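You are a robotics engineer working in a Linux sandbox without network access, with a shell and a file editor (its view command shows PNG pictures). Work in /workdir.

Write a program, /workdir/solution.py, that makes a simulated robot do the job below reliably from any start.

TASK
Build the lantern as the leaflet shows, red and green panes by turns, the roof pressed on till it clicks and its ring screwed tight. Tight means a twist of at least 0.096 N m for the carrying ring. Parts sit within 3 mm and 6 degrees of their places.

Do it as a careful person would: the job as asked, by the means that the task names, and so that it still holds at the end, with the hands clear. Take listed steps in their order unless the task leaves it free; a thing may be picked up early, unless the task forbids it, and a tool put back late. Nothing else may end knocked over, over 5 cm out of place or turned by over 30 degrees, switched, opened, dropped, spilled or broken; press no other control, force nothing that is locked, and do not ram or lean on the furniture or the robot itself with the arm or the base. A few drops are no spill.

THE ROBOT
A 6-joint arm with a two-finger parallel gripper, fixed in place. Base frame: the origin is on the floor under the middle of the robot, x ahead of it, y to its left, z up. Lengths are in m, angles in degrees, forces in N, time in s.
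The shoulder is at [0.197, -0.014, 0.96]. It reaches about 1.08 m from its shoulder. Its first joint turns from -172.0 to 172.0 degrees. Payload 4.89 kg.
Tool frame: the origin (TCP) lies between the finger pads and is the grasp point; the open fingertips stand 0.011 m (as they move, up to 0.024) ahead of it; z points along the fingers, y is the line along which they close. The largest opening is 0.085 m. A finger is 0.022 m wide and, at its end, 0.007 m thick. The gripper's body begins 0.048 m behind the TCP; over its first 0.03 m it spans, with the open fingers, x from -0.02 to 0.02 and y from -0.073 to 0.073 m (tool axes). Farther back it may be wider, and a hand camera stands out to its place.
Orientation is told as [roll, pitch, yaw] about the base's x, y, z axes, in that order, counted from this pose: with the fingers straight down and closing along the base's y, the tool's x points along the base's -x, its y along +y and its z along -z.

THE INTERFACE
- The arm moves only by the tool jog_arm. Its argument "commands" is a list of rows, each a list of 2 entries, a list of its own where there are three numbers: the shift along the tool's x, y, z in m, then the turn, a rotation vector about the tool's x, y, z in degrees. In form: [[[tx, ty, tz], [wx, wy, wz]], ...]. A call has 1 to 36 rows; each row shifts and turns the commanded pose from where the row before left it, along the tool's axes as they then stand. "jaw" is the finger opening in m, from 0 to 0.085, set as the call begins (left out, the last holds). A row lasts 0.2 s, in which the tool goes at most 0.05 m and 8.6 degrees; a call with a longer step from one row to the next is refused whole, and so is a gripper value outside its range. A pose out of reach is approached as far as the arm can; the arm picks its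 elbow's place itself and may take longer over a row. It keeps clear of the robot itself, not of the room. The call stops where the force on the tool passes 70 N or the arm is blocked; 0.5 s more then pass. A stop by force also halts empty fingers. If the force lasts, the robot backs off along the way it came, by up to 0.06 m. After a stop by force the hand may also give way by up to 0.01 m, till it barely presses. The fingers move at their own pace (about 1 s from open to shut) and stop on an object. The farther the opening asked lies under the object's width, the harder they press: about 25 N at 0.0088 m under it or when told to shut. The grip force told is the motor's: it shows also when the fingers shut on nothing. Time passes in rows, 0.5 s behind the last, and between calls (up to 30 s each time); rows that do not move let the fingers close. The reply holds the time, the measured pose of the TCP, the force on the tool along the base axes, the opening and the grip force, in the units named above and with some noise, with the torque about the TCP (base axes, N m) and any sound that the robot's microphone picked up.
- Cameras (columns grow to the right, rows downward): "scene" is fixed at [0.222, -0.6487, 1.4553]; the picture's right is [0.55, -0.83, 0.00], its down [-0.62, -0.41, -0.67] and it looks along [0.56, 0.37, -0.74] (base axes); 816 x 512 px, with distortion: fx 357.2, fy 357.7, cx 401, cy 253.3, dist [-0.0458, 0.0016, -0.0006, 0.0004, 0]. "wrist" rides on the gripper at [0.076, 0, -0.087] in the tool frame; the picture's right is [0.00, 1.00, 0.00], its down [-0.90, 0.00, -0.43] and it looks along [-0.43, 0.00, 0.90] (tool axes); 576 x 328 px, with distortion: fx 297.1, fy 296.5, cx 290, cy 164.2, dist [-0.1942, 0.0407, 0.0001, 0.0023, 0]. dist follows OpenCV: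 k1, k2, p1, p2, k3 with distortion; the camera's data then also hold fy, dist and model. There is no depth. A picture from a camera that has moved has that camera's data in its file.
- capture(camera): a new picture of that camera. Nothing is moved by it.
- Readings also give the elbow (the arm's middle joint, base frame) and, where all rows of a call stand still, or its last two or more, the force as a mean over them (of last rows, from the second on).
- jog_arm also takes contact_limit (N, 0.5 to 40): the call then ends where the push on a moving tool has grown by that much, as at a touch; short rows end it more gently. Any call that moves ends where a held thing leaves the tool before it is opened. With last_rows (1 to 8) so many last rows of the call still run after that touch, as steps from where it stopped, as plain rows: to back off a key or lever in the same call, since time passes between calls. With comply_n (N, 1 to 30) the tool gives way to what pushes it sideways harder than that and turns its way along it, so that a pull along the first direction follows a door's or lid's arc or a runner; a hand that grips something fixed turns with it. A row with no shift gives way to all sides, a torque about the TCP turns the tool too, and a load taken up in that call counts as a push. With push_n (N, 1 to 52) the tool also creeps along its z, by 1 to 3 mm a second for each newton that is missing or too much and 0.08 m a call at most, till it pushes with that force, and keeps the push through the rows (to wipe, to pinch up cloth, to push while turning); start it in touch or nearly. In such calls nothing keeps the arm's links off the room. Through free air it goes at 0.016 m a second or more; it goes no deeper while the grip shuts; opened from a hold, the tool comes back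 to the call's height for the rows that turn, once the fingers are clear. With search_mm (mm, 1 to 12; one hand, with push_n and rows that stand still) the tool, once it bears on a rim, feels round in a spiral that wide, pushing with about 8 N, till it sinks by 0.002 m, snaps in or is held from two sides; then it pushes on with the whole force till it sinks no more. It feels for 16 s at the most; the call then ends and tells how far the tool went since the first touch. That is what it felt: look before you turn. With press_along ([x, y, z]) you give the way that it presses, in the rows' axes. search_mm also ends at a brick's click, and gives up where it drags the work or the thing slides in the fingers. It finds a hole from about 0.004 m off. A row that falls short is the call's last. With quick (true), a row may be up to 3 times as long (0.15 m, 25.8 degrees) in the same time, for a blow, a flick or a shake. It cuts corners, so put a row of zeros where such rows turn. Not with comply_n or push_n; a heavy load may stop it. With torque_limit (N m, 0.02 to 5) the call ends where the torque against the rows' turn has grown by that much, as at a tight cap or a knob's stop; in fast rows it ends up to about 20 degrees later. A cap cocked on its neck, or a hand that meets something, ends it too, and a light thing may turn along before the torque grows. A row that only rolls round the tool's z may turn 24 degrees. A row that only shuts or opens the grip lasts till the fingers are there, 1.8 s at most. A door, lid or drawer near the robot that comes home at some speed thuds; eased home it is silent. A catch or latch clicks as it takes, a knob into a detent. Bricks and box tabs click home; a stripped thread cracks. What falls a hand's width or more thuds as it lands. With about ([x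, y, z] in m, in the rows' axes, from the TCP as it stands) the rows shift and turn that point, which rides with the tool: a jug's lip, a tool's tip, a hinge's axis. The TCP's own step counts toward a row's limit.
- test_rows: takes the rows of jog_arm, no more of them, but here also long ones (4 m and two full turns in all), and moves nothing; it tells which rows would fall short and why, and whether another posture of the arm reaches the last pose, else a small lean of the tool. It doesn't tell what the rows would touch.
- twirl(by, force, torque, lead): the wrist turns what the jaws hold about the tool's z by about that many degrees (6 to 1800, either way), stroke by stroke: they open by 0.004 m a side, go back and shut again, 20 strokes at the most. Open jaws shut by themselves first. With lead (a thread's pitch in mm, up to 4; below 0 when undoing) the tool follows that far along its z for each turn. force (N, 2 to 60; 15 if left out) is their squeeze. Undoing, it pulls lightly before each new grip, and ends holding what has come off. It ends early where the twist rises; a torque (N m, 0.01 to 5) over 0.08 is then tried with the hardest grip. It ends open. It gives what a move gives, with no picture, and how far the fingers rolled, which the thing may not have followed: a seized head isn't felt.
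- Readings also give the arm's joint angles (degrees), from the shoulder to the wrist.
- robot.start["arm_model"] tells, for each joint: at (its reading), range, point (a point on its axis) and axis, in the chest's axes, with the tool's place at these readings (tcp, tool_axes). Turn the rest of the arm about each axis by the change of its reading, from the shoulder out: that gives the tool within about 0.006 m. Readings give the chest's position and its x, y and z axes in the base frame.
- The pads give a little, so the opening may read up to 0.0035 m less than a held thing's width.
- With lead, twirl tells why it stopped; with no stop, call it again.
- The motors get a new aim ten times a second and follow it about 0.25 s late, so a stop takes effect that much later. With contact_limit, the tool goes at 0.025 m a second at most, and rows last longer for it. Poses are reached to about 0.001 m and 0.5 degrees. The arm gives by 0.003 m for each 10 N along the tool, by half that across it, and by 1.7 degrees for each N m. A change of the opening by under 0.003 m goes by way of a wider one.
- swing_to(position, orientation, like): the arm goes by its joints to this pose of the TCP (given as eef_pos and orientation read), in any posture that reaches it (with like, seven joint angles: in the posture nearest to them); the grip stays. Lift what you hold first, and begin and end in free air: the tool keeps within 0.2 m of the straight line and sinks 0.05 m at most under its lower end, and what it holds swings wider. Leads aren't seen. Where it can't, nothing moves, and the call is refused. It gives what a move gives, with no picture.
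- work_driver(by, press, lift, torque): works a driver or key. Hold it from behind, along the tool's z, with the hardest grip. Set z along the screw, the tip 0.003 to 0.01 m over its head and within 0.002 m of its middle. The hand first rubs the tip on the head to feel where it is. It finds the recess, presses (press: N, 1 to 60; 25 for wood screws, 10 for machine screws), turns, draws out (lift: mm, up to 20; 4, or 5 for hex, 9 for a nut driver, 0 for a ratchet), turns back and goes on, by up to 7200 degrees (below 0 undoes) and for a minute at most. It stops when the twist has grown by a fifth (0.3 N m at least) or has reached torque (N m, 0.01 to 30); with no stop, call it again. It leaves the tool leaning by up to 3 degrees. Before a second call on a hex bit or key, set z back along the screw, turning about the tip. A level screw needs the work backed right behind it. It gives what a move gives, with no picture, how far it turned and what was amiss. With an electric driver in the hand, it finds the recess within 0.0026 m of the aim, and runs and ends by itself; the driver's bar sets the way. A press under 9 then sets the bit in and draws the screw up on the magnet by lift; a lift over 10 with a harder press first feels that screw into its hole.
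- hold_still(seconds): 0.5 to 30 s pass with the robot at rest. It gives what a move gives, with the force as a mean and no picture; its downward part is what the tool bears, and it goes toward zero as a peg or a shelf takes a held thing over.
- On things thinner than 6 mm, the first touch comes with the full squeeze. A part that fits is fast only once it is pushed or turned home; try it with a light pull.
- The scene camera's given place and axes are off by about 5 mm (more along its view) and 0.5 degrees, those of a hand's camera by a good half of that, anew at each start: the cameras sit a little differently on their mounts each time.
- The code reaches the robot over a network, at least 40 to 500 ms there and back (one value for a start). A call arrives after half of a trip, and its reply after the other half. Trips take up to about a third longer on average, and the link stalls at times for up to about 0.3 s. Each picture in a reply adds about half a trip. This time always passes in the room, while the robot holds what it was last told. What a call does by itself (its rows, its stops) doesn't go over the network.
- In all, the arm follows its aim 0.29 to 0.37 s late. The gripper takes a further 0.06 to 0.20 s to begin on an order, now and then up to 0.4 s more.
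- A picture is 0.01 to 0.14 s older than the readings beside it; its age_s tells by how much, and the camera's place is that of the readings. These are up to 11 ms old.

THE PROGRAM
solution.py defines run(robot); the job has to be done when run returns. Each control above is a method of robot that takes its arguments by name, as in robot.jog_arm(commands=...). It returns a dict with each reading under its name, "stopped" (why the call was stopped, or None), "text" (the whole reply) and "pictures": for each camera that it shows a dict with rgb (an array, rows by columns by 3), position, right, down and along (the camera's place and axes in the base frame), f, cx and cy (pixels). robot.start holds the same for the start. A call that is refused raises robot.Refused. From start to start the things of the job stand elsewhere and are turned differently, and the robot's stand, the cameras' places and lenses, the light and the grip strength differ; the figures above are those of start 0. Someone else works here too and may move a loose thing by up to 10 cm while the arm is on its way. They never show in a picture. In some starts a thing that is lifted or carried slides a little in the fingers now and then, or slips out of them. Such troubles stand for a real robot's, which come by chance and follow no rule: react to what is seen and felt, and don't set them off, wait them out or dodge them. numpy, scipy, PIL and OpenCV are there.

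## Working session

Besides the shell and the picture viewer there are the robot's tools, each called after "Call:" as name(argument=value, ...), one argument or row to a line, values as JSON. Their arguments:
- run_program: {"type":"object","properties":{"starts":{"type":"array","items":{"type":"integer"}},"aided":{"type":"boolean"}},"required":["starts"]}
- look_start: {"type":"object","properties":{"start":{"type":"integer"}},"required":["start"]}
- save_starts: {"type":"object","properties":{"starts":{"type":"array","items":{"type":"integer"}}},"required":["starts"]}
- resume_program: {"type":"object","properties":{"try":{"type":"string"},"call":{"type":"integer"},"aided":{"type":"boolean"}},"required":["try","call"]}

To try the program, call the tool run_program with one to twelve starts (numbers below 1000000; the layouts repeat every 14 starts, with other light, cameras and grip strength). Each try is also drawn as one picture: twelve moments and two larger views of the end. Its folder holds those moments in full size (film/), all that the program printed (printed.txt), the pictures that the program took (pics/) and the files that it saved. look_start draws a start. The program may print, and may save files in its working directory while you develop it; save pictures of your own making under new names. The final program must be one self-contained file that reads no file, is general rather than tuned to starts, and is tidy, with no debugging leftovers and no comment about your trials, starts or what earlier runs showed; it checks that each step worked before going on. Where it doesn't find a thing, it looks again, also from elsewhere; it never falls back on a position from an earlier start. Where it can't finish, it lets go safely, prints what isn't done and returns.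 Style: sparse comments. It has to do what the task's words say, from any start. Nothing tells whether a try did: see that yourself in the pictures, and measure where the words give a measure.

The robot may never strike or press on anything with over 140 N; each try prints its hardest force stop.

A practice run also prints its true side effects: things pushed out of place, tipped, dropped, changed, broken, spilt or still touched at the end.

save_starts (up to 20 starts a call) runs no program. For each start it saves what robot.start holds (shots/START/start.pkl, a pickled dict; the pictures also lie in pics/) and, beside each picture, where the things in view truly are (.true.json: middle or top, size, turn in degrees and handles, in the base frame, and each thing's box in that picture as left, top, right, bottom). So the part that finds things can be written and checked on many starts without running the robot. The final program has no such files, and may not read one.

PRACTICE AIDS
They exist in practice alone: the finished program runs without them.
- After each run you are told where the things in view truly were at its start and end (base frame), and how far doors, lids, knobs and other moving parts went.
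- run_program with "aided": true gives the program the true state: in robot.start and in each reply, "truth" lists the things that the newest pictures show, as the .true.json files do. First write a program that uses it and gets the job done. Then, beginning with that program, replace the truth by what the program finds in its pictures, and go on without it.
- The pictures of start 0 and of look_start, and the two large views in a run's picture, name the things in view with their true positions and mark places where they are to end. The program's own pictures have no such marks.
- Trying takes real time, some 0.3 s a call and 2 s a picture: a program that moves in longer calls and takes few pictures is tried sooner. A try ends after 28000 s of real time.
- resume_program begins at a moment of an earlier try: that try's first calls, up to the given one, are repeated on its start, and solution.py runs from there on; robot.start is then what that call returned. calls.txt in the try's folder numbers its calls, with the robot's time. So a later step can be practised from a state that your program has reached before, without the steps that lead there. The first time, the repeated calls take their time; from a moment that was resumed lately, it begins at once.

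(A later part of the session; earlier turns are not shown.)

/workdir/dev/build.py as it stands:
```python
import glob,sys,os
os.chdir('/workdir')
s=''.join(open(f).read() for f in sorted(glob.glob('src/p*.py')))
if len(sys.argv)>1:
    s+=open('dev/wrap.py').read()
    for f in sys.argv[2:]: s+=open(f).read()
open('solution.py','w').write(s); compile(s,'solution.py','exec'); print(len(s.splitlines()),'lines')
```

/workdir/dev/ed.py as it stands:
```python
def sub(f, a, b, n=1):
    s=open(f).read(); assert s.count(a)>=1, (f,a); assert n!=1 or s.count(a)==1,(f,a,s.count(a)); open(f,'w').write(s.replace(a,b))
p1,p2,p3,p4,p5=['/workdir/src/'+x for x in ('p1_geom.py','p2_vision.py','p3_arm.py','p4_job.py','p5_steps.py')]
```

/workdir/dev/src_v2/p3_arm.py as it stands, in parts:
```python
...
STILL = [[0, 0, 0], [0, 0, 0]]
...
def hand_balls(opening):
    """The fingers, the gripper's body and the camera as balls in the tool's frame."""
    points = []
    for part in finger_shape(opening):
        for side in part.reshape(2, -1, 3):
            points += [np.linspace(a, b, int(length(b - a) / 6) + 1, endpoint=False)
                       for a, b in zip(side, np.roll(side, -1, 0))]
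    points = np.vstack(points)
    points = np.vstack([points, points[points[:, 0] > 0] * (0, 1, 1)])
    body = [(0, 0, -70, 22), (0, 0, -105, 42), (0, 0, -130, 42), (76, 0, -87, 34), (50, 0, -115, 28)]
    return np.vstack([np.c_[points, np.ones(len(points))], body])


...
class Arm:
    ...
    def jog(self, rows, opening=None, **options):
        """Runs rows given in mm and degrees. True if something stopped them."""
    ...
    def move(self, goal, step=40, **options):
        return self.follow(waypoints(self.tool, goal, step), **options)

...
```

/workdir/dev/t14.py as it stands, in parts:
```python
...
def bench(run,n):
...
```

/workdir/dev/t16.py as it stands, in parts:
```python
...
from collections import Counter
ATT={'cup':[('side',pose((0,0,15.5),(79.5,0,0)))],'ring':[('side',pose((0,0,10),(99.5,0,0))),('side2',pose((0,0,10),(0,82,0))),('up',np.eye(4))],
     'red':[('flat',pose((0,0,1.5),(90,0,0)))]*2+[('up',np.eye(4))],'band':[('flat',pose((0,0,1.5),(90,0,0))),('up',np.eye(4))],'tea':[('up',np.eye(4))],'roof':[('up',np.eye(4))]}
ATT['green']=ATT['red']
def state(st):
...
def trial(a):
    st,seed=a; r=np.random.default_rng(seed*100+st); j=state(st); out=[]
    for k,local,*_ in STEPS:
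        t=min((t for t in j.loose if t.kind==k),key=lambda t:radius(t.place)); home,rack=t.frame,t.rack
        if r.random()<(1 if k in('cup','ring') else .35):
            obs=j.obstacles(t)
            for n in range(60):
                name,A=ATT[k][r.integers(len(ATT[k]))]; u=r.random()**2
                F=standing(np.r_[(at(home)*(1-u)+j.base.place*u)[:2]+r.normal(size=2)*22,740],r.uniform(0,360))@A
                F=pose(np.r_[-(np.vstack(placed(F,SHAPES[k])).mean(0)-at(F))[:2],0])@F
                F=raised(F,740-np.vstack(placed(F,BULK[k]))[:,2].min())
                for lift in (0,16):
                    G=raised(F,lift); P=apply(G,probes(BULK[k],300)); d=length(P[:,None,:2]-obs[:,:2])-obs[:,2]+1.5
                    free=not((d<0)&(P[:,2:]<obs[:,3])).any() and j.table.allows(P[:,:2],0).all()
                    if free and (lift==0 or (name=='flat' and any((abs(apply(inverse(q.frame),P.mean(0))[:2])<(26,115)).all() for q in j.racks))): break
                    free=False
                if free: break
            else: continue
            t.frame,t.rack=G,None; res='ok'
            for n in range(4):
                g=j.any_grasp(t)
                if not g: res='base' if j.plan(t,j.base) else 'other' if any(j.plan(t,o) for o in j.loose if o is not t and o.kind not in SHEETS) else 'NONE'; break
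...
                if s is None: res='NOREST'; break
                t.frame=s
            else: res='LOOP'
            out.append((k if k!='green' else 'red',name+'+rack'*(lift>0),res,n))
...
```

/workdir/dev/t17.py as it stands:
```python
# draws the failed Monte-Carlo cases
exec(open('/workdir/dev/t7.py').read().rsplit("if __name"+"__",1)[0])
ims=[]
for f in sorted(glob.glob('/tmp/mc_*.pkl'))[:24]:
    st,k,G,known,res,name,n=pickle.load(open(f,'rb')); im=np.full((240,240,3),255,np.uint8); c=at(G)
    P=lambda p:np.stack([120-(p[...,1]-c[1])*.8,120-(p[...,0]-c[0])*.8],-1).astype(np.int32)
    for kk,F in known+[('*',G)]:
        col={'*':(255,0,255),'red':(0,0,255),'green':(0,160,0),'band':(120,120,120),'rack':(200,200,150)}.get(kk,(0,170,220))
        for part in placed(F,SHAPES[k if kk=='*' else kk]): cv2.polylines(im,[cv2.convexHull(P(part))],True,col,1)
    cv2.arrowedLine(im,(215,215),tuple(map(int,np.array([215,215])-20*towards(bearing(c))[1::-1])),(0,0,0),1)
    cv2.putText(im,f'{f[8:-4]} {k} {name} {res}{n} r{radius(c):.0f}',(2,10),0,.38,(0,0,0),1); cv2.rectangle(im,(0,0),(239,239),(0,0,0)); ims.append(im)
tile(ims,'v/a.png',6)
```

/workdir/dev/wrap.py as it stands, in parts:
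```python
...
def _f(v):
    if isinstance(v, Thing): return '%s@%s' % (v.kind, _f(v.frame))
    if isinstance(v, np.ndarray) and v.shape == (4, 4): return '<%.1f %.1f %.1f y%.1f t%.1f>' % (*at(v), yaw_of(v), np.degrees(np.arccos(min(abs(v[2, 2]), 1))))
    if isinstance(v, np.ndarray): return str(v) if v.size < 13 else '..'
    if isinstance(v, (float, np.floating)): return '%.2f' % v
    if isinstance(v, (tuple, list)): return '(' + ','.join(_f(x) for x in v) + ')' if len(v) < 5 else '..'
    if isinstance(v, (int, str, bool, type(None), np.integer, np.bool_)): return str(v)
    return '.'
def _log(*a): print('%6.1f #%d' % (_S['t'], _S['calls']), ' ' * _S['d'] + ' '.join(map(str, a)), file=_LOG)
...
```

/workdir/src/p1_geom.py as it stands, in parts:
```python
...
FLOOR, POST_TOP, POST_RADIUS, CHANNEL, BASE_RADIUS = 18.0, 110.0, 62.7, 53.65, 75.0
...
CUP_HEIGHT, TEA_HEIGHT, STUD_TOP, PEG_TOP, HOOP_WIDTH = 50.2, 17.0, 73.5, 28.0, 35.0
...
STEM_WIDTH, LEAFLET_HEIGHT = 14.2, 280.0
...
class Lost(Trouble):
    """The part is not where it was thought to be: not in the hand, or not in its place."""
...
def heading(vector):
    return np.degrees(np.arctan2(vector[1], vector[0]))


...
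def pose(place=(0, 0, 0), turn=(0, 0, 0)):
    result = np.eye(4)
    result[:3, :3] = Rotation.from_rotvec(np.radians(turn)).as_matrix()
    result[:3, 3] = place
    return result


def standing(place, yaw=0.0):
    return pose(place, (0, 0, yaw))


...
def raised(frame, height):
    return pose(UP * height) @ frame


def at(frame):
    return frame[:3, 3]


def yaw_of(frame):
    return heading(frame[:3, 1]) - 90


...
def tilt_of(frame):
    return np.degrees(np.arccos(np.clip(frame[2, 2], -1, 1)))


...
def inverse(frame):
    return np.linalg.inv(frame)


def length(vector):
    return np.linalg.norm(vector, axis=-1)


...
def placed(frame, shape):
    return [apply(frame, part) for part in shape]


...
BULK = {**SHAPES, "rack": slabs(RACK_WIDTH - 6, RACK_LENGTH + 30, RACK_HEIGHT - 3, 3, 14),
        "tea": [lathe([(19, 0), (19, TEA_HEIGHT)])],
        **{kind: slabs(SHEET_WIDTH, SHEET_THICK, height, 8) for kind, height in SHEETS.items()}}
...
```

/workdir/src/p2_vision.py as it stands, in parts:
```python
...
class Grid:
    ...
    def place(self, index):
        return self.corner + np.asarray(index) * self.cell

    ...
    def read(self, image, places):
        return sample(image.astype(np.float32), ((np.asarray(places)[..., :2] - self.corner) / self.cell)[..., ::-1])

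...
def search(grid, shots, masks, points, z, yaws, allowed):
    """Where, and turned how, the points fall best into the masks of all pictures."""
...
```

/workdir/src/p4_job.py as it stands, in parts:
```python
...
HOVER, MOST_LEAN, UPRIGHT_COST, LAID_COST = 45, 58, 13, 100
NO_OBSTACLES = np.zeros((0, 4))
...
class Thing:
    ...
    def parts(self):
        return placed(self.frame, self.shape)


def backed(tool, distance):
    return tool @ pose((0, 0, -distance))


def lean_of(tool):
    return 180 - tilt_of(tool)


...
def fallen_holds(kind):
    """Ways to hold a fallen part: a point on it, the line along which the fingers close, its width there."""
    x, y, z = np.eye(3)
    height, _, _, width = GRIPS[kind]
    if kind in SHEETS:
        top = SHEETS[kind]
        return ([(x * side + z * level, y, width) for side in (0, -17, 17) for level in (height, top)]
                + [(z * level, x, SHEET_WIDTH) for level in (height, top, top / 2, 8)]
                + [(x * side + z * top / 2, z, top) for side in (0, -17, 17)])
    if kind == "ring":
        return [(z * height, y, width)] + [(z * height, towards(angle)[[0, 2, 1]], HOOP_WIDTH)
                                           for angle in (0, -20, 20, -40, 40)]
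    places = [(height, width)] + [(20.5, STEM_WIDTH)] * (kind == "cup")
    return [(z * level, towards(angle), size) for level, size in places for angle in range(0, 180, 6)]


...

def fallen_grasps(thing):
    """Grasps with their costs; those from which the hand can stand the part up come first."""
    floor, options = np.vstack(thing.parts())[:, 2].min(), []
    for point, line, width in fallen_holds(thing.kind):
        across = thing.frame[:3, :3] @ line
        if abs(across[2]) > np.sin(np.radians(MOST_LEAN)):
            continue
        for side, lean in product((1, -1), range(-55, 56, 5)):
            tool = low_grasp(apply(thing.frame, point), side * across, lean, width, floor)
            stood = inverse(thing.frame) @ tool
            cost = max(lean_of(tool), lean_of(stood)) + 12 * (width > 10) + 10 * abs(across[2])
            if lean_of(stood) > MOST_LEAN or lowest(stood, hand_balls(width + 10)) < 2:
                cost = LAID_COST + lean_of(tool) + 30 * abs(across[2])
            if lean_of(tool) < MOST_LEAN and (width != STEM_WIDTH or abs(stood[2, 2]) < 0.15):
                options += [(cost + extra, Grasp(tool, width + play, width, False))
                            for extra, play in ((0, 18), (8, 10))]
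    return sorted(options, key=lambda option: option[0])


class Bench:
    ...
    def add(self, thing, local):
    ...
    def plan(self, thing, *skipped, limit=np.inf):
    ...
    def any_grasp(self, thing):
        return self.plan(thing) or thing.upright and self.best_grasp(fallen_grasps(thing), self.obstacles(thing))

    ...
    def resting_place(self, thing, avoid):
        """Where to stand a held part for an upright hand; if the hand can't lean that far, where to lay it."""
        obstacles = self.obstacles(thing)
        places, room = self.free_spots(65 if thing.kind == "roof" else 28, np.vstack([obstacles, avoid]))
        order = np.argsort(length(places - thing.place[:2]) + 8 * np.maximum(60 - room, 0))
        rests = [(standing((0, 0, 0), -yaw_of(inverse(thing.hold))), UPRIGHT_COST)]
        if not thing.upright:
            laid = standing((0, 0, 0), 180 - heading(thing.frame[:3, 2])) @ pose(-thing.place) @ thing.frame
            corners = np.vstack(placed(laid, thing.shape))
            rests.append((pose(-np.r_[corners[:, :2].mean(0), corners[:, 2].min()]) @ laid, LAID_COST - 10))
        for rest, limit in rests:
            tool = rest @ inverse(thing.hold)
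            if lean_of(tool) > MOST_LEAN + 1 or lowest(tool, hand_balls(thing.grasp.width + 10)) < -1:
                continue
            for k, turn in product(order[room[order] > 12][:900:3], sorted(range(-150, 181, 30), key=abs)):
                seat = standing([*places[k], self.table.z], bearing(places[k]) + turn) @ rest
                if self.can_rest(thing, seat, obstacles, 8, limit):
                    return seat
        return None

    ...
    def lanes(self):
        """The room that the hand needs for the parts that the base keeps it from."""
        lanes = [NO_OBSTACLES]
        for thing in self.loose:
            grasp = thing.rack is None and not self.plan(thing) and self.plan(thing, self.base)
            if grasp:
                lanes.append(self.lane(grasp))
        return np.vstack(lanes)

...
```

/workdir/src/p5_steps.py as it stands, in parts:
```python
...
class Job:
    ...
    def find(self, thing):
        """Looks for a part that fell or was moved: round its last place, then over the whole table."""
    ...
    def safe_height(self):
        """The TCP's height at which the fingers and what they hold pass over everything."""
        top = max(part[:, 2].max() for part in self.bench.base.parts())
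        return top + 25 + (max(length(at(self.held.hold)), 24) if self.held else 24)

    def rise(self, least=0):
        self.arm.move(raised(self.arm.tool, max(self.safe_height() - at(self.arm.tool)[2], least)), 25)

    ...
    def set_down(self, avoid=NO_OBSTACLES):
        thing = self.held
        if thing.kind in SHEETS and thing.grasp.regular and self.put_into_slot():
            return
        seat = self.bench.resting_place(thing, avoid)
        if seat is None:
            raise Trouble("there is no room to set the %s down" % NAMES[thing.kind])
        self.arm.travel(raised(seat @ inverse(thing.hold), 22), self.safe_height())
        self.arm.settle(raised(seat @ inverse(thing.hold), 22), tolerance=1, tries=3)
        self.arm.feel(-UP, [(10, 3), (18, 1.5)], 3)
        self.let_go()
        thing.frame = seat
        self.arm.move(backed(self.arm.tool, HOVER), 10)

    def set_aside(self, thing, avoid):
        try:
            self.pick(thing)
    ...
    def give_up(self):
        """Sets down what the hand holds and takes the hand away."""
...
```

```bash
cd /workdir; python3 - <<'E'
exec(open('dev/ed.py').read())
sub(p3,'''    points = np.vstack(points)
    points = np.vstack([points, points[points[:, 0] > 0] * (0, 1, 1)])
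''','''    points = np.vstack(points)
    points = np.vstack([points[points[:, 0] > 0] * (share, 1, 1) for share in (-1, -0.5, 0, 0.5, 1)])
''')
sub(p4,'''    places = [(height, width)] + [(20.5, STEM_WIDTH)] * (kind == "cup")
''','''    places = {"cup": [(height, width), (54, width), (20.5, STEM_WIDTH)], "tea": [(9, width)]}.get(kind, [(height, width)])
''')
sub(p4,'''def fallen_grasps(thing):
    """Grasps with their costs; those from which the hand can stand the part up come first."""
    floor, options = np.vstack(thing.parts())[:, 2].min(), []
''','''def grounded(kind, frame):
    """A pose with the same attitude in which the part lies on the origin."""
    corners = np.vstack(placed(frame, BULK[kind]))
    return pose(-np.r_[corners[:, :2].mean(0), corners[:, 2].min()]) @ frame


def righted(thing, tool):
    """How the part is to rest after this grasp: upright or, if it was upside down, first on its side."""
    if tilt_of(thing.frame) < 135:
        return np.eye(4)
    turns = (pose(turn=tool[:3, 1] * angle) for angle in (90, -90))
    return grounded(thing.kind, min(turns, key=lambda turn: lean_of(turn @ tool)) @ thing.frame)


def fallen_grasps(thing):
    """Grasps with their costs; those from which the hand can right the part come first."""
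    floor, options = np.vstack(placed(thing.frame, BULK[thing.kind]))[:, 2].min(), []
''')
sub(p4,'''            stood = inverse(thing.frame) @ tool
''','''            hold = inverse(thing.frame) @ tool
            stood = righted(thing, tool) @ hold
''')
sub(p4,"abs(stood[2, 2]) < 0.15","abs(hold[2, 2]) < 0.15")
sub(p4,'''        """Where to stand a held part for an upright hand; if the hand can't lean that far, where to lay it."""''',
'''        """Where to right a held part for the next grasp; if the hand can't lean that far, where to lay it."""''')
sub(p4,'''        rests = [(standing((0, 0, 0), -yaw_of(inverse(thing.hold))), UPRIGHT_COST)]
        if not thing.upright:
            laid = standing((0, 0, 0), 180 - heading(thing.frame[:3, 2])) @ pose(-thing.place) @ thing.frame
            corners = np.vstack(placed(laid, thing.shape))
            rests.append((pose(-np.r_[corners[:, :2].mean(0), corners[:, 2].min()]) @ laid, LAID_COST - 10))
        for rest, limit in rests:
            tool = rest @ inverse(thing.hold)
''','''        for rest in [righted(thing, thing.grasp.tool)] + [grounded(thing.kind, thing.frame)] * (not thing.upright):
            rest = standing((0, 0, 0), -yaw_of(rest @ inverse(thing.hold))) @ rest
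            tool, limit = rest @ inverse(thing.hold), UPRIGHT_COST if tilt_of(rest) < 1 else LAID_COST - 10
''')
sub(p4,'''            grasp = thing.rack is None and not self.plan(thing) and self.plan(thing, self.base)
''','''            free = thing.rack is None and length((thing.place - self.base.place)[:2]) > CHANNEL
            grasp = free and not self.plan(thing) and self.plan(thing, self.base)
''')
sub(p5,'''        thing.frame = seat
        self.arm.move(backed(self.arm.tool, HOVER), 10)
''','''        thing.frame = seat
        self.arm.move(backed(self.arm.tool, HOVER), 10)
        if not thing.upright:
            self.find(thing)
''')
sub('dev/t16.py',"'tea':[('up',np.eye(4))]","'tea':[('up',np.eye(4)),('side',pose((0,0,19),(90,0,0))),('down',pose((0,0,17),(180,0,0)))]")
sub('dev/t16.py',"pose((0,0,15.5),(79.5,0,0)))]","pose((0,0,15.5),(79.5,0,0))),('down',pose((0,0,50),(180,0,0)))]")
sub('dev/t16.py',"if k in('cup','ring')","if k in('cup','ring','tea')")
sub('dev/t16.py',"for n in range(4):","for n in range(5):")
E
python3 dev/t7.py; time python3 dev/t16.py 3; python3 dev/t17.py
```

```text
0  | 0.2
1  | cup:l12,384 tea:l21,412 red:l6,slot 1.0
2  tea:l0,130 drag 177 l12 | cup:l3,366 red:l6,slot 0.4
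3  park 91 l33 cup:l48,496 drag 140 l0 | tea:l6,175 red:l6,slot red:l15,slot 3.4
4  drag 33 l0 | 0.3
5  drag 64 l0 | tea:l3,210 red:l6,slot red:l18,slot 0.4
6  | cup:l12,301 tea:l3,360 0.3
7  | tea:l21,322 red:l6,slot 0.5
8  | 0.1
9  | cup:l6,127 red:l6,slot red:l18,slot 0.3
10  drag 30 l0 | 0.5
11  | tea:l15,408 0.3
12  | red:l6,slot red:l18,slot 0.2
13  | tea:l9,285 0.2
Still running in the background as job /tmp/bash_jobs.1000/55dbebaa6771 (pid 6163).
```

```bash
cd /workdir; kill -- -$(cat /tmp/bash_jobs.1000/55dbebaa6771/pid); cat > /tmp/a.py <<'E'
exec(open('/workdir/dev/t16.py').read().rsplit("if __name"+"__",1)[0])
j=state(0)
for k in ('tea','cup'):
    t=[t for t in j.loose if t.kind==k][0]; home=t.frame
    for name,A in ATT[k]:
        t.frame=raised(pose([600,-200,0])@grounded(k,standing((0,0,0),40)@A),740); print(k,name)
        for n in range(4):
            t0=time.time(); g=j.any_grasp(t); t1=time.time()
            print('  grasp lean %.0f w %.0f tilt %.0f %.1fs'%(lean_of(g.tool),g.width,tilt_of(t.frame),t1-t0),[round(c) for c,_ in fallen_grasps(t)[:1]],flush=True)
            if g.regular and lean_of(g.tool)<2: break
            t.hold=inverse(g.tool)@t.frame; t.grasp=g; s=j.resting_place(t,NO_OBSTACLES); print('  rest',s is not None and (ps(s),tilt_of(s)),'%.1fs'%(time.time()-t1),flush=True); t.frame=s
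    t.frame=home
E
timeout 200 python3 /tmp/a.py
```

```text
tea up
  grasp lean 0 w 38 tilt 0 0.0s [100]
tea side
  grasp lean 0 w 38 tilt 90 0.2s [100]
```

```bash
cd /workdir; python3 - <<'E'
exec(open('dev/ed.py').read())
sub(p4,'''    places = {"cup": [(height, width), (54, width), (20.5, STEM_WIDTH)], "tea": [(9, width)]}.get(kind, [(height, width)])
''','''    others = {"cup": [(54, width), (20.5, STEM_WIDTH)], "tea": [(TEA_HEIGHT, width)]}
    places = [(height, width)] + others.get(kind, [])
''')
E
timeout 200 python3 /tmp/a.py
```

```text
tea up
  grasp lean 0 w 38 tilt 0 0.0s [12]
tea side
  grasp lean 0 w 38 tilt 90 1.1s [57]
  rest (' 811.65 -228.20  759.07 yaw  12.57', np.float64(89.99999999999999)) 1.5s
  grasp lean 40 w 38 tilt 90 0.3s [57]
  rest (' 825.50 -272.50  740.00 yaw -25.59', np.float64(0.0)) 0.4s
  grasp lean 0 w 38 tilt 0 0.0s [12]
tea down
  grasp lean 40 w 38 tilt 180 1.1s [57]
  rest (' 537.08 -316.99  759.06 yaw  87.13', np.float64(90.00000000000001)) 1.0s
  grasp lean 45 w 38 tilt 90 0.3s [57]
  rest (' 525.50 -320.50  740.00 yaw  73.45', np.float64(0.0)) 0.3s
  grasp lean 0 w 38 tilt 0 0.0s [12]
cup side
  grasp lean 30 w 44 tilt 80 3.3s [52]
  rest (' 525.50 -320.50  740.00 yaw  73.45', np.float64(0.0)) 0.4s
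  grasp lean 0 w 44 tilt 0 0.0s [12]
cup down
  grasp lean 45 w 44 tilt 180 1.0s [57]
  rest (' 515.80 -300.13  762.23 yaw -244.55', np.float64(90.00000000000001)) 3.8s
  grasp lean 46 w 44 tilt 90 0.5s [57]
  rest (' 525.50 -320.50  740.00 yaw -142.55', np.float64(8.537736462515939e-07)) 0.5s
  grasp lean 0 w 44 tilt 0 0.0s [12]
```

```bash
cd /workdir; cat > dev/x_drop.py <<'E'

# deliberate drops, to exercise the recovery
_D = {'done': set(), 'rnd': None, 'bad': []}
CHANCE = {'cup': 1, 'tea': 1, 'red': .7, 'green': .6, 'band': .6, 'roof': .6, 'ring': 1}
_deliver, _install = Job.deliver, Job.install
def _deliver2(self, local, turns, entry):
    thing, arm = self.held, self.arm
    if _D['rnd'] is None: _D['rnd'] = np.random.default_rng(int(abs(at(self.bench.base.frame)).sum() * 1000) + SEED)
    rnd = _D['rnd']
    if id(thing) not in _D['done']:
        _D['done'].add(id(thing))
        if rnd.random() < CHANCE[thing.kind]:
            way, top = (self.bench.base.place - at(arm.tool)) * (1, 1, 0), self.safe_height() - at(arm.tool)[2]
            if rnd.random() < .7: arm.move(raised(arm.tool, top * rnd.uniform(.15, 1)), 25); phase = 'rise'
            else:
                self.rise(); phase = 'near'
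                arm.move(pose(way / length(way) * rnd.uniform(5, max(min(length(way) - 110, 70), 10))) @ arm.tool @ pose(turn=(0, 0, rnd.uniform(-20, 20))))
            arm.holding = False; _log('DROP', thing.kind, phase, _f(arm.tool @ thing.hold))
            arm.jog([STILL] * 3, opening=arm.opening + 10)
            raise Lost('test drop')
    return _deliver(self, local, turns, entry)
def _install2(self, kind, local, turns, rim):
    if kind in ('tea', 'band', 'ring') and any(length(p - at(local)[:2]) < 1 and k == {'tea': 'cup', 'ring': 'roof'}.get(kind, k) for k, p in _D['bad']): return
    try: _install(self, kind, local, turns, rim); _log('DONE', kind)
    except Trouble as e:
        _log('FAIL', kind, e); _D['bad'].append((kind, at(local)[:2]))
        if self.held: self.give_up(); self.held = None
        t = _D.get('thing')
        if t in self.bench.loose: self.bench.loose.remove(t); t.shape = t.shape; self.bench.racks.append(t) if t.place[2] < 790 else 0
_recover = Job.recover
def _recover2(self, thing, seat=None): _D['thing'] = thing; return _recover(self, thing, seat)
Job.deliver, Job.install, Job.recover = _deliver2, _install2, _recover2
SEED = 2
E
cat > dev/dsum.py <<'E'
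# dsum.py PREFIX [all]: one line for each drop
import glob,re,sys
from collections import Counter
C=Counter()
for f in sorted(glob.glob(f'/workdir/runs/{sys.argv[1]}*/log.txt')):
    cur=None; run=f.split('/')[3][9:]
    for l in open(f):
        w=l.split()
        if len(w)<3: continue
        if w[2]=='DROP' or (w[2].startswith('!') and 'slipped out' in l and cur is None):
            if cur is None: cur=dict(t=w[0],k=w[3] if w[2]=='DROP' else 'slip',ev=[w[4]+w[7][:3]] if w[2]=='DROP' else [],tr=None)
            continue
        if cur is None:
            if w[2]=='FAIL': print(run,w[0],'FAIL without drop',l.split('FAIL')[1].strip())
            continue
        if w[2]=='TRUTH':
            m=re.search(r'TRUTH (\w+) .*\[ *(\S+) +(\S+) +(\d+).*tilt (\d+)',l)
            if m and (int(m[5])>2 or cur['tr'] is None): cur['tr']=1; cur['ev'].append(f'T:{m[1][:3]}{m[4]}/{m[5]}')
        elif w[2]=='locate': cur['ev'].append('L'+re.search(r'-> \((\S+?),',l)[1][1:])
        elif w[2]=='>set_down': cur['ev'].append('set')
        elif w[2]=='close_on' and l.strip().endswith('False'): cur['ev'].append('miss')
        elif w[2]=='lower_into' and 'False' in l: cur['ev'].append('noin')
        elif w[2]=='!sight': cur['ev'].append('unseen')
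        elif w[2]=='**' and 'left the tool' in l: cur['ev'].append('slip')
        elif w[2] in('DONE','FAIL'):
            C[cur['k'],w[2]]+=1; odd=w[2]=='FAIL' or any(e in cur['ev'] for e in('miss','noin','slip')) or sum(e[0]=='L' for e in cur['ev'])>2
            if odd or len(sys.argv)>2: print(run,cur['t'],cur['k'],' '.join(cur['ev'])[:150],w[2],' '.join(w[4:])[:28])
            cur=None
print(sorted(C.items()))
E
python3 dev/build.py dev dev/x_drop.py
```

```text
1817 lines
```

Call:
run_program(
  starts=[56,57,60,62,63,64,65,68,69,66],
  aided=true,
)

```text
start 56: the program ran to its end; ended at 2216 s after 981 calls; force stops 0; side effects: none; picture: runs/026_start56/film.png
truly, at the start (base frame, m): lantern base middle [0.681, -0.349, 0.795], turned -113.0 degrees; red glass pane middle [0.841, -0.035, 0.779], turned -45.0 degrees; red glass pane middle [0.813, -0.064, 0.779], turned -45.0 degrees; green glass pane middle [0.785, -0.092, 0.779], turned -45.0 degrees; red glass pane middle [0.757, -0.12, 0.779], turned -45.0 degrees; green glass pane middle [0.728, -0.148, 0.779], turned -45.0 degrees; green glass pane middle [0.7, -0.177, 0.779], turned -45.0 degrees; pierced band middle [0.46, -0.417, 0.762], turned -45.0 degrees; pierced band middle [0.431, -0.445, 0.762], turned -45.0 degrees; pierced band middle [0.403, -0.474, 0.762], turned -45.0 degrees; pierced band middle [0.375, -0.502, 0.762], turned -45.0 degrees; pierced band middle [0.346, -0.53, 0.762], turned -45.0 degrees; pierced band middle [0.318, -0.559, 0.762], turned -45.0 degrees; candle cup middle [0.898, -0.125, 0.765], turned -2.0 degrees; tea light middle [0.859, -0.205, 0.748], turned -41.0 degrees; lantern roof middle [0.6, -0.54, 0.777], turned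 127.0 degrees
truly, at the end (base frame, m): lantern base middle [0.681, -0.349, 0.795], turned -113.0 degrees; red glass pane middle [0.648, -0.306, 0.789], turned 37.0 degrees; red glass pane middle [0.53, -0.28, 0.741], turned 176.0 degrees; green glass pane middle [0.771, -0.274, 0.741], turned -15.0 degrees; green glass pane middle [0.701, -0.299, 0.789], turned -23.0 degrees; pierced band middle [0.701, -0.3, 0.834], turned -23.0 degrees; pierced band middle [0.648, -0.307, 0.834], turned 37.0 degrees; pierced band middle [0.346, -0.53, 0.762], turned -45.0 degrees; pierced band middle [0.318, -0.559, 0.762], turned -45.0 degrees; candle cup middle [0.848, -0.159, 0.759], turned -40.0 degrees; tea light middle [0.857, -0.238, 0.748], turned -23.0 degrees; lantern roof middle [0.681, -0.349, 0.879], turned 127.0 degrees; carrying ring middle [0.681, -0.349, 0.933], turned 145.0 degrees; leaflet middle [0.867, -0.701, 0.873], turned -139.0 degrees

start 57: the program ran to its end; ended at 1455 s after 651 calls; force stops 0; side effects: none; picture: runs/026_start57/film.png
truly, at the start (base frame, m): lantern base middle [0.838, -0.272, 0.795], turned -133.0 degrees; red glass pane middle [0.983, 0.035, 0.779], turned -45.0 degrees; red glass pane middle [0.955, 0.007, 0.779], turned -45.0 degrees; green glass pane middle [0.926, -0.021, 0.779], turned -45.0 degrees; red glass pane middle [0.898, -0.05, 0.779], turned -45.0 degrees; green glass pane middle [0.87, -0.078, 0.779], turned -45.0 degrees; green glass pane middle [0.841, -0.106, 0.779], turned -45.0 degrees; pierced band middle [0.601, -0.346, 0.762], turned -45.0 degrees; pierced band middle [0.573, -0.375, 0.762], turned -45.0 degrees; pierced band middle [0.544, -0.403, 0.762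], turned -45.0 degrees; pierced band middle [0.516, -0.431, 0.762], turned -45.0 degrees; pierced band middle [0.488, -0.46, 0.762], turned -45.0 degrees; pierced band middle [0.46, -0.488, 0.762], turned -45.0 degrees; candle cup middle [1.008, -0.034, 0.765], turned 44.0 degrees; tea light middle [1.064, -0.084, 0.748], turned -134.0 degrees; lantern roof middle [0.722, -0.455, 0.777], turned 28.0 degrees
truly, at the end (base frame, m): lantern base middle [0.828, -0.265, 0.795], turned -128.0 degrees; red glass pane middle [0.775, -0.256, 0.789], turned -98.0 degrees; green glass pane middle [0.794, -0.306, 0.789], turned -38.0 degrees; pierced band middle [0.629, -0.329, 0.747], turned -45.0 degrees; pierced band middle [0.775, -0.256, 0.834], turned -98.0 degrees; pierced band middle [0.794, -0.306, 0.834], turned -38.0 degrees; lantern roof middle [0.828, -0.265, 0.879], turned 51.0 degrees; carrying ring middle [0.828, -0.265, 0.933], turned -21.0 degrees

start 60: the program ran to its end; ended at 944 s after 487 calls; force stops 0; side effects: none; picture: runs/026_start60/film.png
truly, at the start (base frame, m): lantern base middle [0.834, -0.338, 0.795], turned 50.0 degrees; red glass pane middle [0.877, 0.0, 0.779], turned -45.0 degrees; red glass pane middle [0.849, -0.028, 0.779], turned -45.0 degrees; green glass pane middle [0.82, -0.057, 0.779], turned -45.0 degrees; red glass pane middle [0.792, -0.085, 0.779], turned -45.0 degrees; green glass pane middle [0.764, -0.113, 0.779], turned -45.0 degrees; green glass pane middle [0.735, -0.141, 0.779], turned -45.0 degrees; pierced band middle [0.495, -0.382, 0.762], turned -45.0 degrees; pierced band middle [0.467, -0.41, 0.762], turned -45.0 degrees; pierced band middle [0.438, -0.438,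 0.762], turned -45.0 degrees; pierced band middle [0.41, -0.467, 0.762], turned -45.0 degrees; pierced band middle [0.382, -0.495, 0.762], turned -45.0 degrees; pierced band middle [0.354, -0.523, 0.762], turned -45.0 degrees; candle cup middle [0.909, -0.077, 0.765], turned 53.0 degrees; tea light middle [0.508, -0.242, 0.748], turned -136.0 degrees; lantern roof middle [0.582, -0.639, 0.777], turned -68.0 degrees
truly, at the end (base frame, m): lantern base middle [0.809, -0.32, 0.795], turned 61.0 degrees; red glass pane middle [0.755, -0.321, 0.789], turned -89.0 degrees; red glass pane middle [0.835, -0.273, 0.789], turned -29.0 degrees; green glass pane middle [0.781, -0.274, 0.789], turned 31.0 degrees; pierced band middle [0.781, -0.274, 0.834], turned 31.0 degrees; pierced band middle [0.834, -0.273, 0.834], turned -29.0 degrees; lantern roof middle [0.809, -0.32, 0.879], turned -59.0 degrees; carrying ring middle [0.809, -0.32, 0.933], turned -24.0 degrees; leaflet middle [1.017, -0.566, 0.873], turned -135.0 degrees

start 62: the program ran to its end; ended at 2599 s after 1091 calls; force stops 0; side effects: ln pane3 on the floor; ln pane0 broken; picture: runs/026_start62/film.png
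truly, at the start (base frame, m): lantern base middle [0.763, -0.296, 0.795], turned -38.0 degrees; red glass pane middle [0.948, 0.0, 0.779], turned -45.0 degrees; red glass pane middle [0.919, -0.028, 0.779], turned -45.0 degrees; green glass pane middle [0.891, -0.057, 0.779], turned -45.0 degrees; red glass pane middle [0.863, -0.085, 0.779], turned -45.0 degrees; green glass pane middle [0.834, -0.113, 0.779], turned -45.0 degrees; green glass pane middle [0.806, -0.141, 0.779], turned -45.0 degrees; pierced band middle [0.566, -0.382, 0.762], turned -45.0 degrees; pierced band middle [0.537, -0.41, 0.762], turned -45.0 degrees; pierced band middle [0.509, -0.438, 0.762], turned -45.0 degrees; pierced band middle [0.481, -0.467, 0.762], turned -45.0 degrees; pierced band middle [0.453, -0.495, 0.762], turned -45.0 degrees; pierced band middle [0.424, -0.523, 0.762], turned -45.0 degrees; candle cup middle [0.981, -0.288, 0.765], turned -101.0 degrees; tea light middle [0.967, -0.182, 0.748], turned 154.0 degrees; lantern roof middle [0.618, -0.559, 0.777], turned 113.0 degrees
truly, at the end (base frame, m): lantern base middle [0.763, -0.296, 0.795], turned -38.0 degrees; red glass pane middle [-2.352, -0.858, -60.023], turned -172.0 degrees; green glass pane middle [0.55, -0.033, 0.003], turned 40.0 degrees; pierced band middle [0.566, -0.382, 0.762], turned -45.0 degrees; pierced band middle [0.424, -0.523, 0.762], turned -45.0 degrees; lantern roof middle [0.763, -0.296, 0.879], turned 142.0 degrees; carrying ring middle [0.763, -0.296, 0.933], turned -57.0 degrees; leaflet middle [0.968, -0.578, 0.873], turned -130.0 degrees

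start 63: the program ran to its end; ended at 2075 s after 847 calls; force stops 0; side effects: none; picture: runs/026_start63/film.png
truly, at the start (base frame, m): lantern base middle [0.764, -0.259, 0.795], turned -139.0 degrees; red glass pane middle [0.983, 0.035, 0.779], turned -45.0 degrees; red glass pane middle [0.955, 0.007, 0.779], turned -45.0 degrees; green glass pane middle [0.926, -0.021, 0.779], turned -45.0 degrees; red glass pane middle [0.898, -0.05, 0.779], turned -45.0 degrees; green glass pane middle [0.87, -0.078, 0.779], turned -45.0 degrees; green glass pane middle [0.841, -0.106, 0.779], turned -45.0 degrees; pierced band middle [0.601, -0.346, 0.762], turned -45.0 degrees; pierced band middle [0.573, -0.375, 0.762], turned -45.0 degrees; pierced band middle [0.544, -0.403, 0.762], turned -45.0 degrees; pierced band middle [0.516, -0.431, 0.762], turned -45.0 degrees; pierced band middle [0.488, -0.46, 0.762], turned -45.0 degrees; pierced band middle [0.46, -0.488, 0.762], turned -45.0 degrees; candle cup middle [0.92, -0.24, 0.765], turned -16.0 degrees; tea light middle [1.018, -0.277, 0.748], turned -19.0 degrees; lantern roof middle [0.726, -0.53, 0.777], turned 107.0 degrees
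truly, at the end (base frame, m): lantern base middle [0.764, -0.259, 0.795], turned -139.0 degrees; red glass pane middle [0.774, -0.312, 0.789], turned 11.0 degrees; red glass pane middle [0.712, -0.243, 0.789], turned -109.0 degrees; green glass pane middle [0.752, -0.206, 0.789], turned 11.0 degrees; pierced band middle [0.621, -0.326, 0.752], turned -48.0 degrees; pierced band middle [0.551, -0.396, 0.758], turned -44.0 degrees; pierced band middle [0.529, -0.417, 0.758], turned -45.0 degrees; pierced band middle [0.754, -0.207, 0.834], turned 11.0 degrees; lantern roof middle [0.764, -0.259, 0.879], turned 101.0 degrees; carrying ring middle [0.764, -0.259, 0.933], turned -22.0 degrees

start 64: the program ran to its end; ended at 1202 s after 605 calls; force stops 0; side effects: none; picture: runs/026_start64/film.png
truly, at the start (base frame, m): lantern base middle [0.758, -0.332, 0.795], turned -63.0 degrees; red glass pane middle [0.912, -0.035, 0.779], turned -45.0 degrees; red glass pane middle [0.884, -0.064, 0.779], turned -45.0 degrees; green glass pane middle [0.856, -0.092, 0.779], turned -45.0 degrees; red glass pane middle [0.827, -0.12, 0.779], turned -45.0 degrees; green glass pane middle [0.799, -0.148, 0.779], turned -45.0 degrees; green glass pane middle [0.771, -0.177, 0.779], turned -45.0 degrees; pierced band middle [0.53, -0.417, 0.762], turned -45.0 degrees; pierced band middle [0.502, -0.445, 0.762], turned -45.0 degrees; pierced band middle [0.474, -0.474, 0.762], turned -45.0 degrees; pierced band middle [0.445, -0.502, 0.762], turned -45.0 degrees; pierced band middle [0.417, -0.53, 0.762], turned -45.0 degrees; pierced band middle [0.389, -0.559, 0.762], turned -45.0 degrees; candle cup middle [0.914, -0.24, 0.765], turned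 131.0 degrees; tea light middle [0.682, -0.23, 0.748], turned 138.0 degrees; lantern roof middle [0.65, -0.507, 0.777], turned -71.0 degrees
truly, at the end (base frame, m): lantern base middle [0.758, -0.332, 0.795], turned -63.0 degrees; red glass pane middle [0.728, -0.376, 0.789], turned -33.0 degrees; green glass pane middle [0.705, -0.329, 0.789], turned 87.0 degrees; pierced band middle [0.705, -0.329, 0.834], turned -94.0 degrees; pierced band middle [0.729, -0.376, 0.834], turned -33.0 degrees; lantern roof middle [0.758, -0.332, 0.879], turned -64.0 degrees; carrying ring middle [0.758, -0.332, 0.933], turned 151.0 degrees; leaflet middle [0.91, -0.632, 0.873], turned -140.0 degrees

start 65: the program ran to its end; ended at 1599 s after 835 calls; force stops 0; side effects: none; picture: runs/026_start65/film.png
truly, at the start (base frame, m): lantern base middle [0.748, -0.218, 0.795], turned 151.0 degrees; red glass pane middle [1.018, 0.071, 0.779], turned -45.0 degrees; red glass pane middle [0.99, 0.042, 0.779], turned -45.0 degrees; green glass pane middle [0.962, 0.014, 0.779], turned -45.0 degrees; red glass pane middle [0.933, -0.014, 0.779], turned -45.0 degrees; green glass pane middle [0.905, -0.042, 0.779], turned -45.0 degrees; green glass pane middle [0.877, -0.071, 0.779], turned -45.0 degrees; pierced band middle [0.636, -0.311, 0.762], turned -45.0 degrees; pierced band middle [0.608, -0.339, 0.762], turned -45.0 degrees; pierced band middle [0.58, -0.368, 0.762], turned -45.0 degrees; pierced band middle [0.552, -0.396, 0.762], turned -45.0 degrees; pierced band middle [0.523, -0.424, 0.762], turned -45.0 degrees; pierced band middle [0.495, -0.453, 0.762], turned -45.0 degrees; candle cup middle [0.896, -0.425, 0.765], turned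 -104.0 degrees; tea light middle [0.911, -0.247, 0.748], turned 19.0 degrees; lantern roof middle [0.711, -0.488, 0.777], turned -150.0 degrees
truly, at the end (base frame, m): lantern base middle [0.75, -0.217, 0.795], turned 154.0 degrees; red glass pane middle [0.754, -0.271, 0.789], turned 4.0 degrees; red glass pane middle [0.702, -0.193, 0.789], turned 64.0 degrees; green glass pane middle [0.967, -0.042, 0.753], turned -43.0 degrees; pierced band middle [0.672, -0.292, 0.746], turned -51.0 degrees; candle cup middle [0.75, -0.217, 0.783], turned -67.0 degrees; lantern roof middle [0.75, -0.217, 0.879], turned -146.0 degrees; carrying ring middle [0.75, -0.217, 0.933], turned -20.0 degrees

start 68: the program ran to its end; ended at 2109 s after 911 calls; force stops 0; side effects: none; picture: runs/026_start68/film.png
truly, at the start (base frame, m): lantern base middle [0.75, -0.146, 0.795], turned 3.0 degrees; red glass pane middle [1.018, 0.071, 0.779], turned -45.0 degrees; red glass pane middle [0.99, 0.042, 0.779], turned -45.0 degrees; green glass pane middle [0.962, 0.014, 0.779], turned -45.0 degrees; red glass pane middle [0.933, -0.014, 0.779], turned -45.0 degrees; green glass pane middle [0.905, -0.042, 0.779], turned -45.0 degrees; green glass pane middle [0.877, -0.071, 0.779], turned -45.0 degrees; pierced band middle [0.636, -0.311, 0.762], turned -45.0 degrees; pierced band middle [0.608, -0.339, 0.762], turned -45.0 degrees; pierced band middle [0.58, -0.368, 0.762], turned -45.0 degrees; pierced band middle [0.552, -0.396, 0.762], turned -45.0 degrees; pierced band middle [0.523, -0.424, 0.762], turned -45.0 degrees; pierced band middle [0.495, -0.453, 0.762], turned -45.0 degrees; candle cup middle [0.929, -0.266, 0.765], turned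 127.0 degrees; tea light middle [0.95, -0.158, 0.748], turned -144.0 degrees; lantern roof middle [0.693, -0.456, 0.777], turned 123.0 degrees
truly, at the end (base frame, m): lantern base middle [0.75, -0.146, 0.795], turned 3.0 degrees; red glass pane middle [0.72, -0.101, 0.789], turned 33.0 degrees; green glass pane middle [0.696, -0.15, 0.789], turned -87.0 degrees; green glass pane middle [0.774, -0.098, 0.789], turned -27.0 degrees; pierced band middle [0.72, -0.101, 0.834], turned 33.0 degrees; pierced band middle [0.773, -0.098, 0.834], turned -27.0 degrees; lantern roof middle [0.75, -0.146, 0.879], turned 123.0 degrees; carrying ring middle [0.75, -0.146, 0.933], turned -23.0 degrees

start 69: the program ran to its end; ended at 1427 s after 709 calls; force stops 1, the hardest at 70 N; side effects: ln pane0 broken; picture: runs/026_start69/film.png
truly, at the start (base frame, m): lantern base middle [0.765, -0.3, 0.795], turned 117.0 degrees; red glass pane middle [0.912, 0.035, 0.779], turned -45.0 degrees; red glass pane middle [0.884, 0.007, 0.779], turned -45.0 degrees; green glass pane middle [0.856, -0.021, 0.779], turned -45.0 degrees; red glass pane middle [0.827, -0.05, 0.779], turned -45.0 degrees; green glass pane middle [0.799, -0.078, 0.779], turned -45.0 degrees; green glass pane middle [0.771, -0.106, 0.779], turned -45.0 degrees; pierced band middle [0.53, -0.346, 0.762], turned -45.0 degrees; pierced band middle [0.502, -0.375, 0.762], turned -45.0 degrees; pierced band middle [0.474, -0.403, 0.762], turned -45.0 degrees; pierced band middle [0.445, -0.431, 0.762], turned -45.0 degrees; pierced band middle [0.417, -0.46, 0.762], turned -45.0 degrees; pierced band middle [0.389, -0.488, 0.762], turned -45.0 degrees; candle cup middle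 [0.91, -0.163, 0.765], turned -86.0 degrees; tea light middle [1.013, 0.057, 0.748], turned 161.0 degrees; lantern roof middle [0.582, -0.582, 0.777], turned 4.0 degrees
truly, at the end (base frame, m): lantern base middle [0.765, -0.301, 0.795], turned 116.0 degrees; red glass pane middle [0.92, -0.031, 0.75], turned -45.0 degrees; green glass pane middle [0.788, -0.349, 0.789], turned 26.0 degrees; red glass pane middle [0.819, -0.304, 0.789], turned -94.0 degrees; green glass pane middle [0.712, -0.296, 0.789], turned 86.0 degrees; green glass pane middle [0.795, -0.255, 0.789], turned -34.0 degrees; pierced band middle [0.53, -0.346, 0.762], turned -45.0 degrees; pierced band middle [0.712, -0.296, 0.834], turned -94.0 degrees; pierced band middle [0.819, -0.304, 0.834], turned -94.0 degrees; pierced band middle [0.795, -0.256, 0.834], turned -34.0 degrees; pierced band middle [0.789, -0.348, 0.834], turned 26.0 degrees; pierced band middle [0.389, -0.488, 0.762], turned -45.0 degrees; candle cup middle [0.765, -0.3, 0.783], turned -107.0 degrees; tea light middle [0.765, -0.3, 0.809], turned 140.0 degrees; lantern roof middle [0.419, -0.631, 0.777], turned -30.0 degrees; carrying ring middle [0.419, -0.631, 0.835], turned 120.0 degrees

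start 66: the program ran to its end; ended at 1323 s after 658 calls; force stops 1, the hardest at 72 N; side effects: none; picture: runs/026_start66/film.png
truly, at the start (base frame, m): lantern base middle [0.618, -0.238, 0.795], turned -33.0 degrees; red glass pane middle [0.841, -0.035, 0.779], turned -45.0 degrees; red glass pane middle [0.813, -0.064, 0.779], turned -45.0 degrees; green glass pane middle [0.785, -0.092, 0.779], turned -45.0 degrees; red glass pane middle [0.757, -0.12, 0.779], turned -45.0 degrees; green glass pane middle [0.728, -0.148, 0.779], turned -45.0 degrees; green glass pane middle [0.7, -0.177, 0.779], turned -45.0 degrees; pierced band middle [0.46, -0.417, 0.762], turned -45.0 degrees; pierced band middle [0.431, -0.445, 0.762], turned -45.0 degrees; pierced band middle [0.403, -0.474, 0.762], turned -45.0 degrees; pierced band middle [0.375, -0.502, 0.762], turned -45.0 degrees; pierced band middle [0.346, -0.53, 0.762], turned -45.0 degrees; pierced band middle [0.318, -0.559, 0.762], turned -45.0 degrees; candle cup middle [0.883, -0.182, 0.765], turned 113.0 degrees; tea light middle [0.802, 0.014, 0.748], turned -141.0 degrees; lantern roof middle [0.598, -0.537, 0.777], turned 167.0 degrees
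truly, at the end (base frame, m): lantern base middle [0.58, -0.277, 0.795], turned -36.0 degrees; red glass pane middle [0.537, -0.245, 0.789], turned 54.0 degrees; green glass pane middle [0.723, -0.098, 0.754], turned -45.0 degrees; green glass pane middle [0.586, -0.223, 0.789], turned -6.0 degrees; pierced band middle [0.586, -0.223, 0.834], turned -6.0 degrees; pierced band middle [0.537, -0.245, 0.834], turned -126.0 degrees; pierced band middle [0.318, -0.559, 0.762], turned -45.0 degrees; lantern roof middle [0.58, -0.277, 0.879], turned 144.0 degrees; carrying ring middle [0.581, -0.277, 0.933], turned -29.0 degrees
```

```bash
cd /workdir; python3 dev/dsum.py 026
```

```text
56 62.6 cup rise823 slip T:can759/80 unseen L.51 miss L.56 miss L.51 miss L.51 miss L.54 miss L.52 FAIL could not fit the candle cup
56 482.0 red rise789 T:red783/37 T:gre779/7 miss L.68 set T:red741/90 L.74 set slip T:red741/90 L.77 set T:red741/90 unseen L.58 set T:red741/90 miss L.82 set slip FAIL could not fit the red pane
56 1155.0 green near874 T:gre788/0 noin T:gre931/5 noin T:gre940/7 noin T:gre942/6 noin T:gre953/6 noin T:gre958/7 noin noin T:gre960/6 FAIL the green pane doesn't go in
56 1536.4 band rise862 T:pie758/90 miss L.82 miss L.81 miss L.71 set DONE 
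57 433.7 green rise828 T:gre783/25 miss L.44 set DONE 
57 1022.8 band rise872 T:pie745/105 unseen L.33 L.30 miss T:pie747/92 L.28 L.45 FAIL there is no way to grip the 
62 603.9 red rise833 T:red745/97 unseen L.60 set T:red741/90 L.79 set unseen L.06 L.11 L.02 L.00 L.02 L.09 L.04 L.00 L.00 FAIL could not find the red pane
62 1284.0 green rise825 T:gre758/90 miss L.79 set T:gre741/90 L.75 set T:gre3/87 unseen L.00 L.00 L.14 L.00 L.03 L.00 L.03 L.00 L.00 FAIL could not find the green pan
62 2029.2 band rise801 T:pie758/90 miss L.73 miss L.79 miss T:pie758/90 L.73 set DONE 
63 186.5 red rise862 T:red778/45 T:gre779/7 miss L.66 set DONE 
63 536.8 band rise801 T:pie758/90 miss T:pie758/90 L.57 miss T:pie758/90 L.49 T:pie761/98 L.60 set T:pie758/90 T:pie880/180 DONE 
63 793.3 band rise833 T:pie758/90 T:pie758/90 miss L.60 DONE 
63 965.7 band near875 T:pie752/122 L.22 L.44 miss L.46 miss L.52 miss L.43 miss L.39 miss L.50 miss T:pie758/90 L.43 miss L.41 FAIL could not fit the pierced ba
63 1554.0 FAIL without drop band there is no way to grip the pierced band
63 1554.0 FAIL without drop band there is no way to grip the pierced band
63 1641.9 ring rise855 unseen L.52 set slip unseen L.41 L.44 set DONE 
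65 236.6 red rise866 T:red782/39 T:gre779/7 miss L.59 set DONE 
65 536.0 green rise814 T:gre752/89 unseen L.65 set FAIL there is no room to set the 
65 632.5 green rise851 T:gre766/90 miss L.77 set DONE 
65 748.2 band rise827 T:pie758/90 miss T:pie758/90 L.60 set T:pie741/90 L.88 set slip L.71 DONE 
66 454.1 green rise844 T:gre759/89 unseen L.80 miss L.78 set T:gre741/90 L.78 set DONE 
66 681.9 green rise872 T:gre758/90 unseen L.84 miss T:gre754/90 L.64 set FAIL there is no room to set the 
68 77.2 cup rise779 T:can765/0 slip T:can759/80 unseen L.49 set DONE 
68 791.5 band near873 T:pie762/3 T:pie758/90 L.29 L.78 set T:pie741/90 L.77 set slip T:pie741/90 L.86 set T:pie882/180 DONE 
68 1209.1 band rise841 T:pie758/90 miss T:pie758/90 L.49 miss L.83 miss T:pie758/90 L.67 set slip T:pie758/90 L.73 set DONE 
68 1665.8 ring rise799 slip L.40 set L.48 set slip L.34 L.16 set DONE 
69 208.8 red near875 T:red779/6 T:red753/91 T:gre779/6 L.67 set FAIL there is no room to set the 
69 302.1 red rise863 T:red761/90 T:red751/90 miss L.62 set slip T:red751/98 T:gre779/6 L.57 set T:red741/90 L.74 set unseen L.00 L.00 L.22 L.00 L.27 L.33 FAIL there is no way to grip the 
69 878.3 green rise843 T:gre788/0 noin T:gre923/6 noin DONE 
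69 1258.2 ring rise888 noin T:lan906/1 T:lan907/6 T:lan1043/5 T:lan1045/6 T:lan1044/5 T:lan1046/6 T:lan908/6 T:lan1045/6 T:lan1044/6 T:lan1044/6 T:lan1046/6 T:lan905 FAIL could not measure the base
[(('band', 'DONE'), 21), (('band', 'FAIL'), 2), (('cup', 'DONE'), 9), (('cup', 'FAIL'), 1), (('green', 'DONE'), 13), (('green', 'FAIL'), 4), (('red', 'DONE'), 17), (('red', 'FAIL'), 4), (('ring', 'DONE'), 9), (('ring', 'FAIL'), 1), (('roof', 'DONE'), 6), (('tea', 'DONE'), 9)]
```

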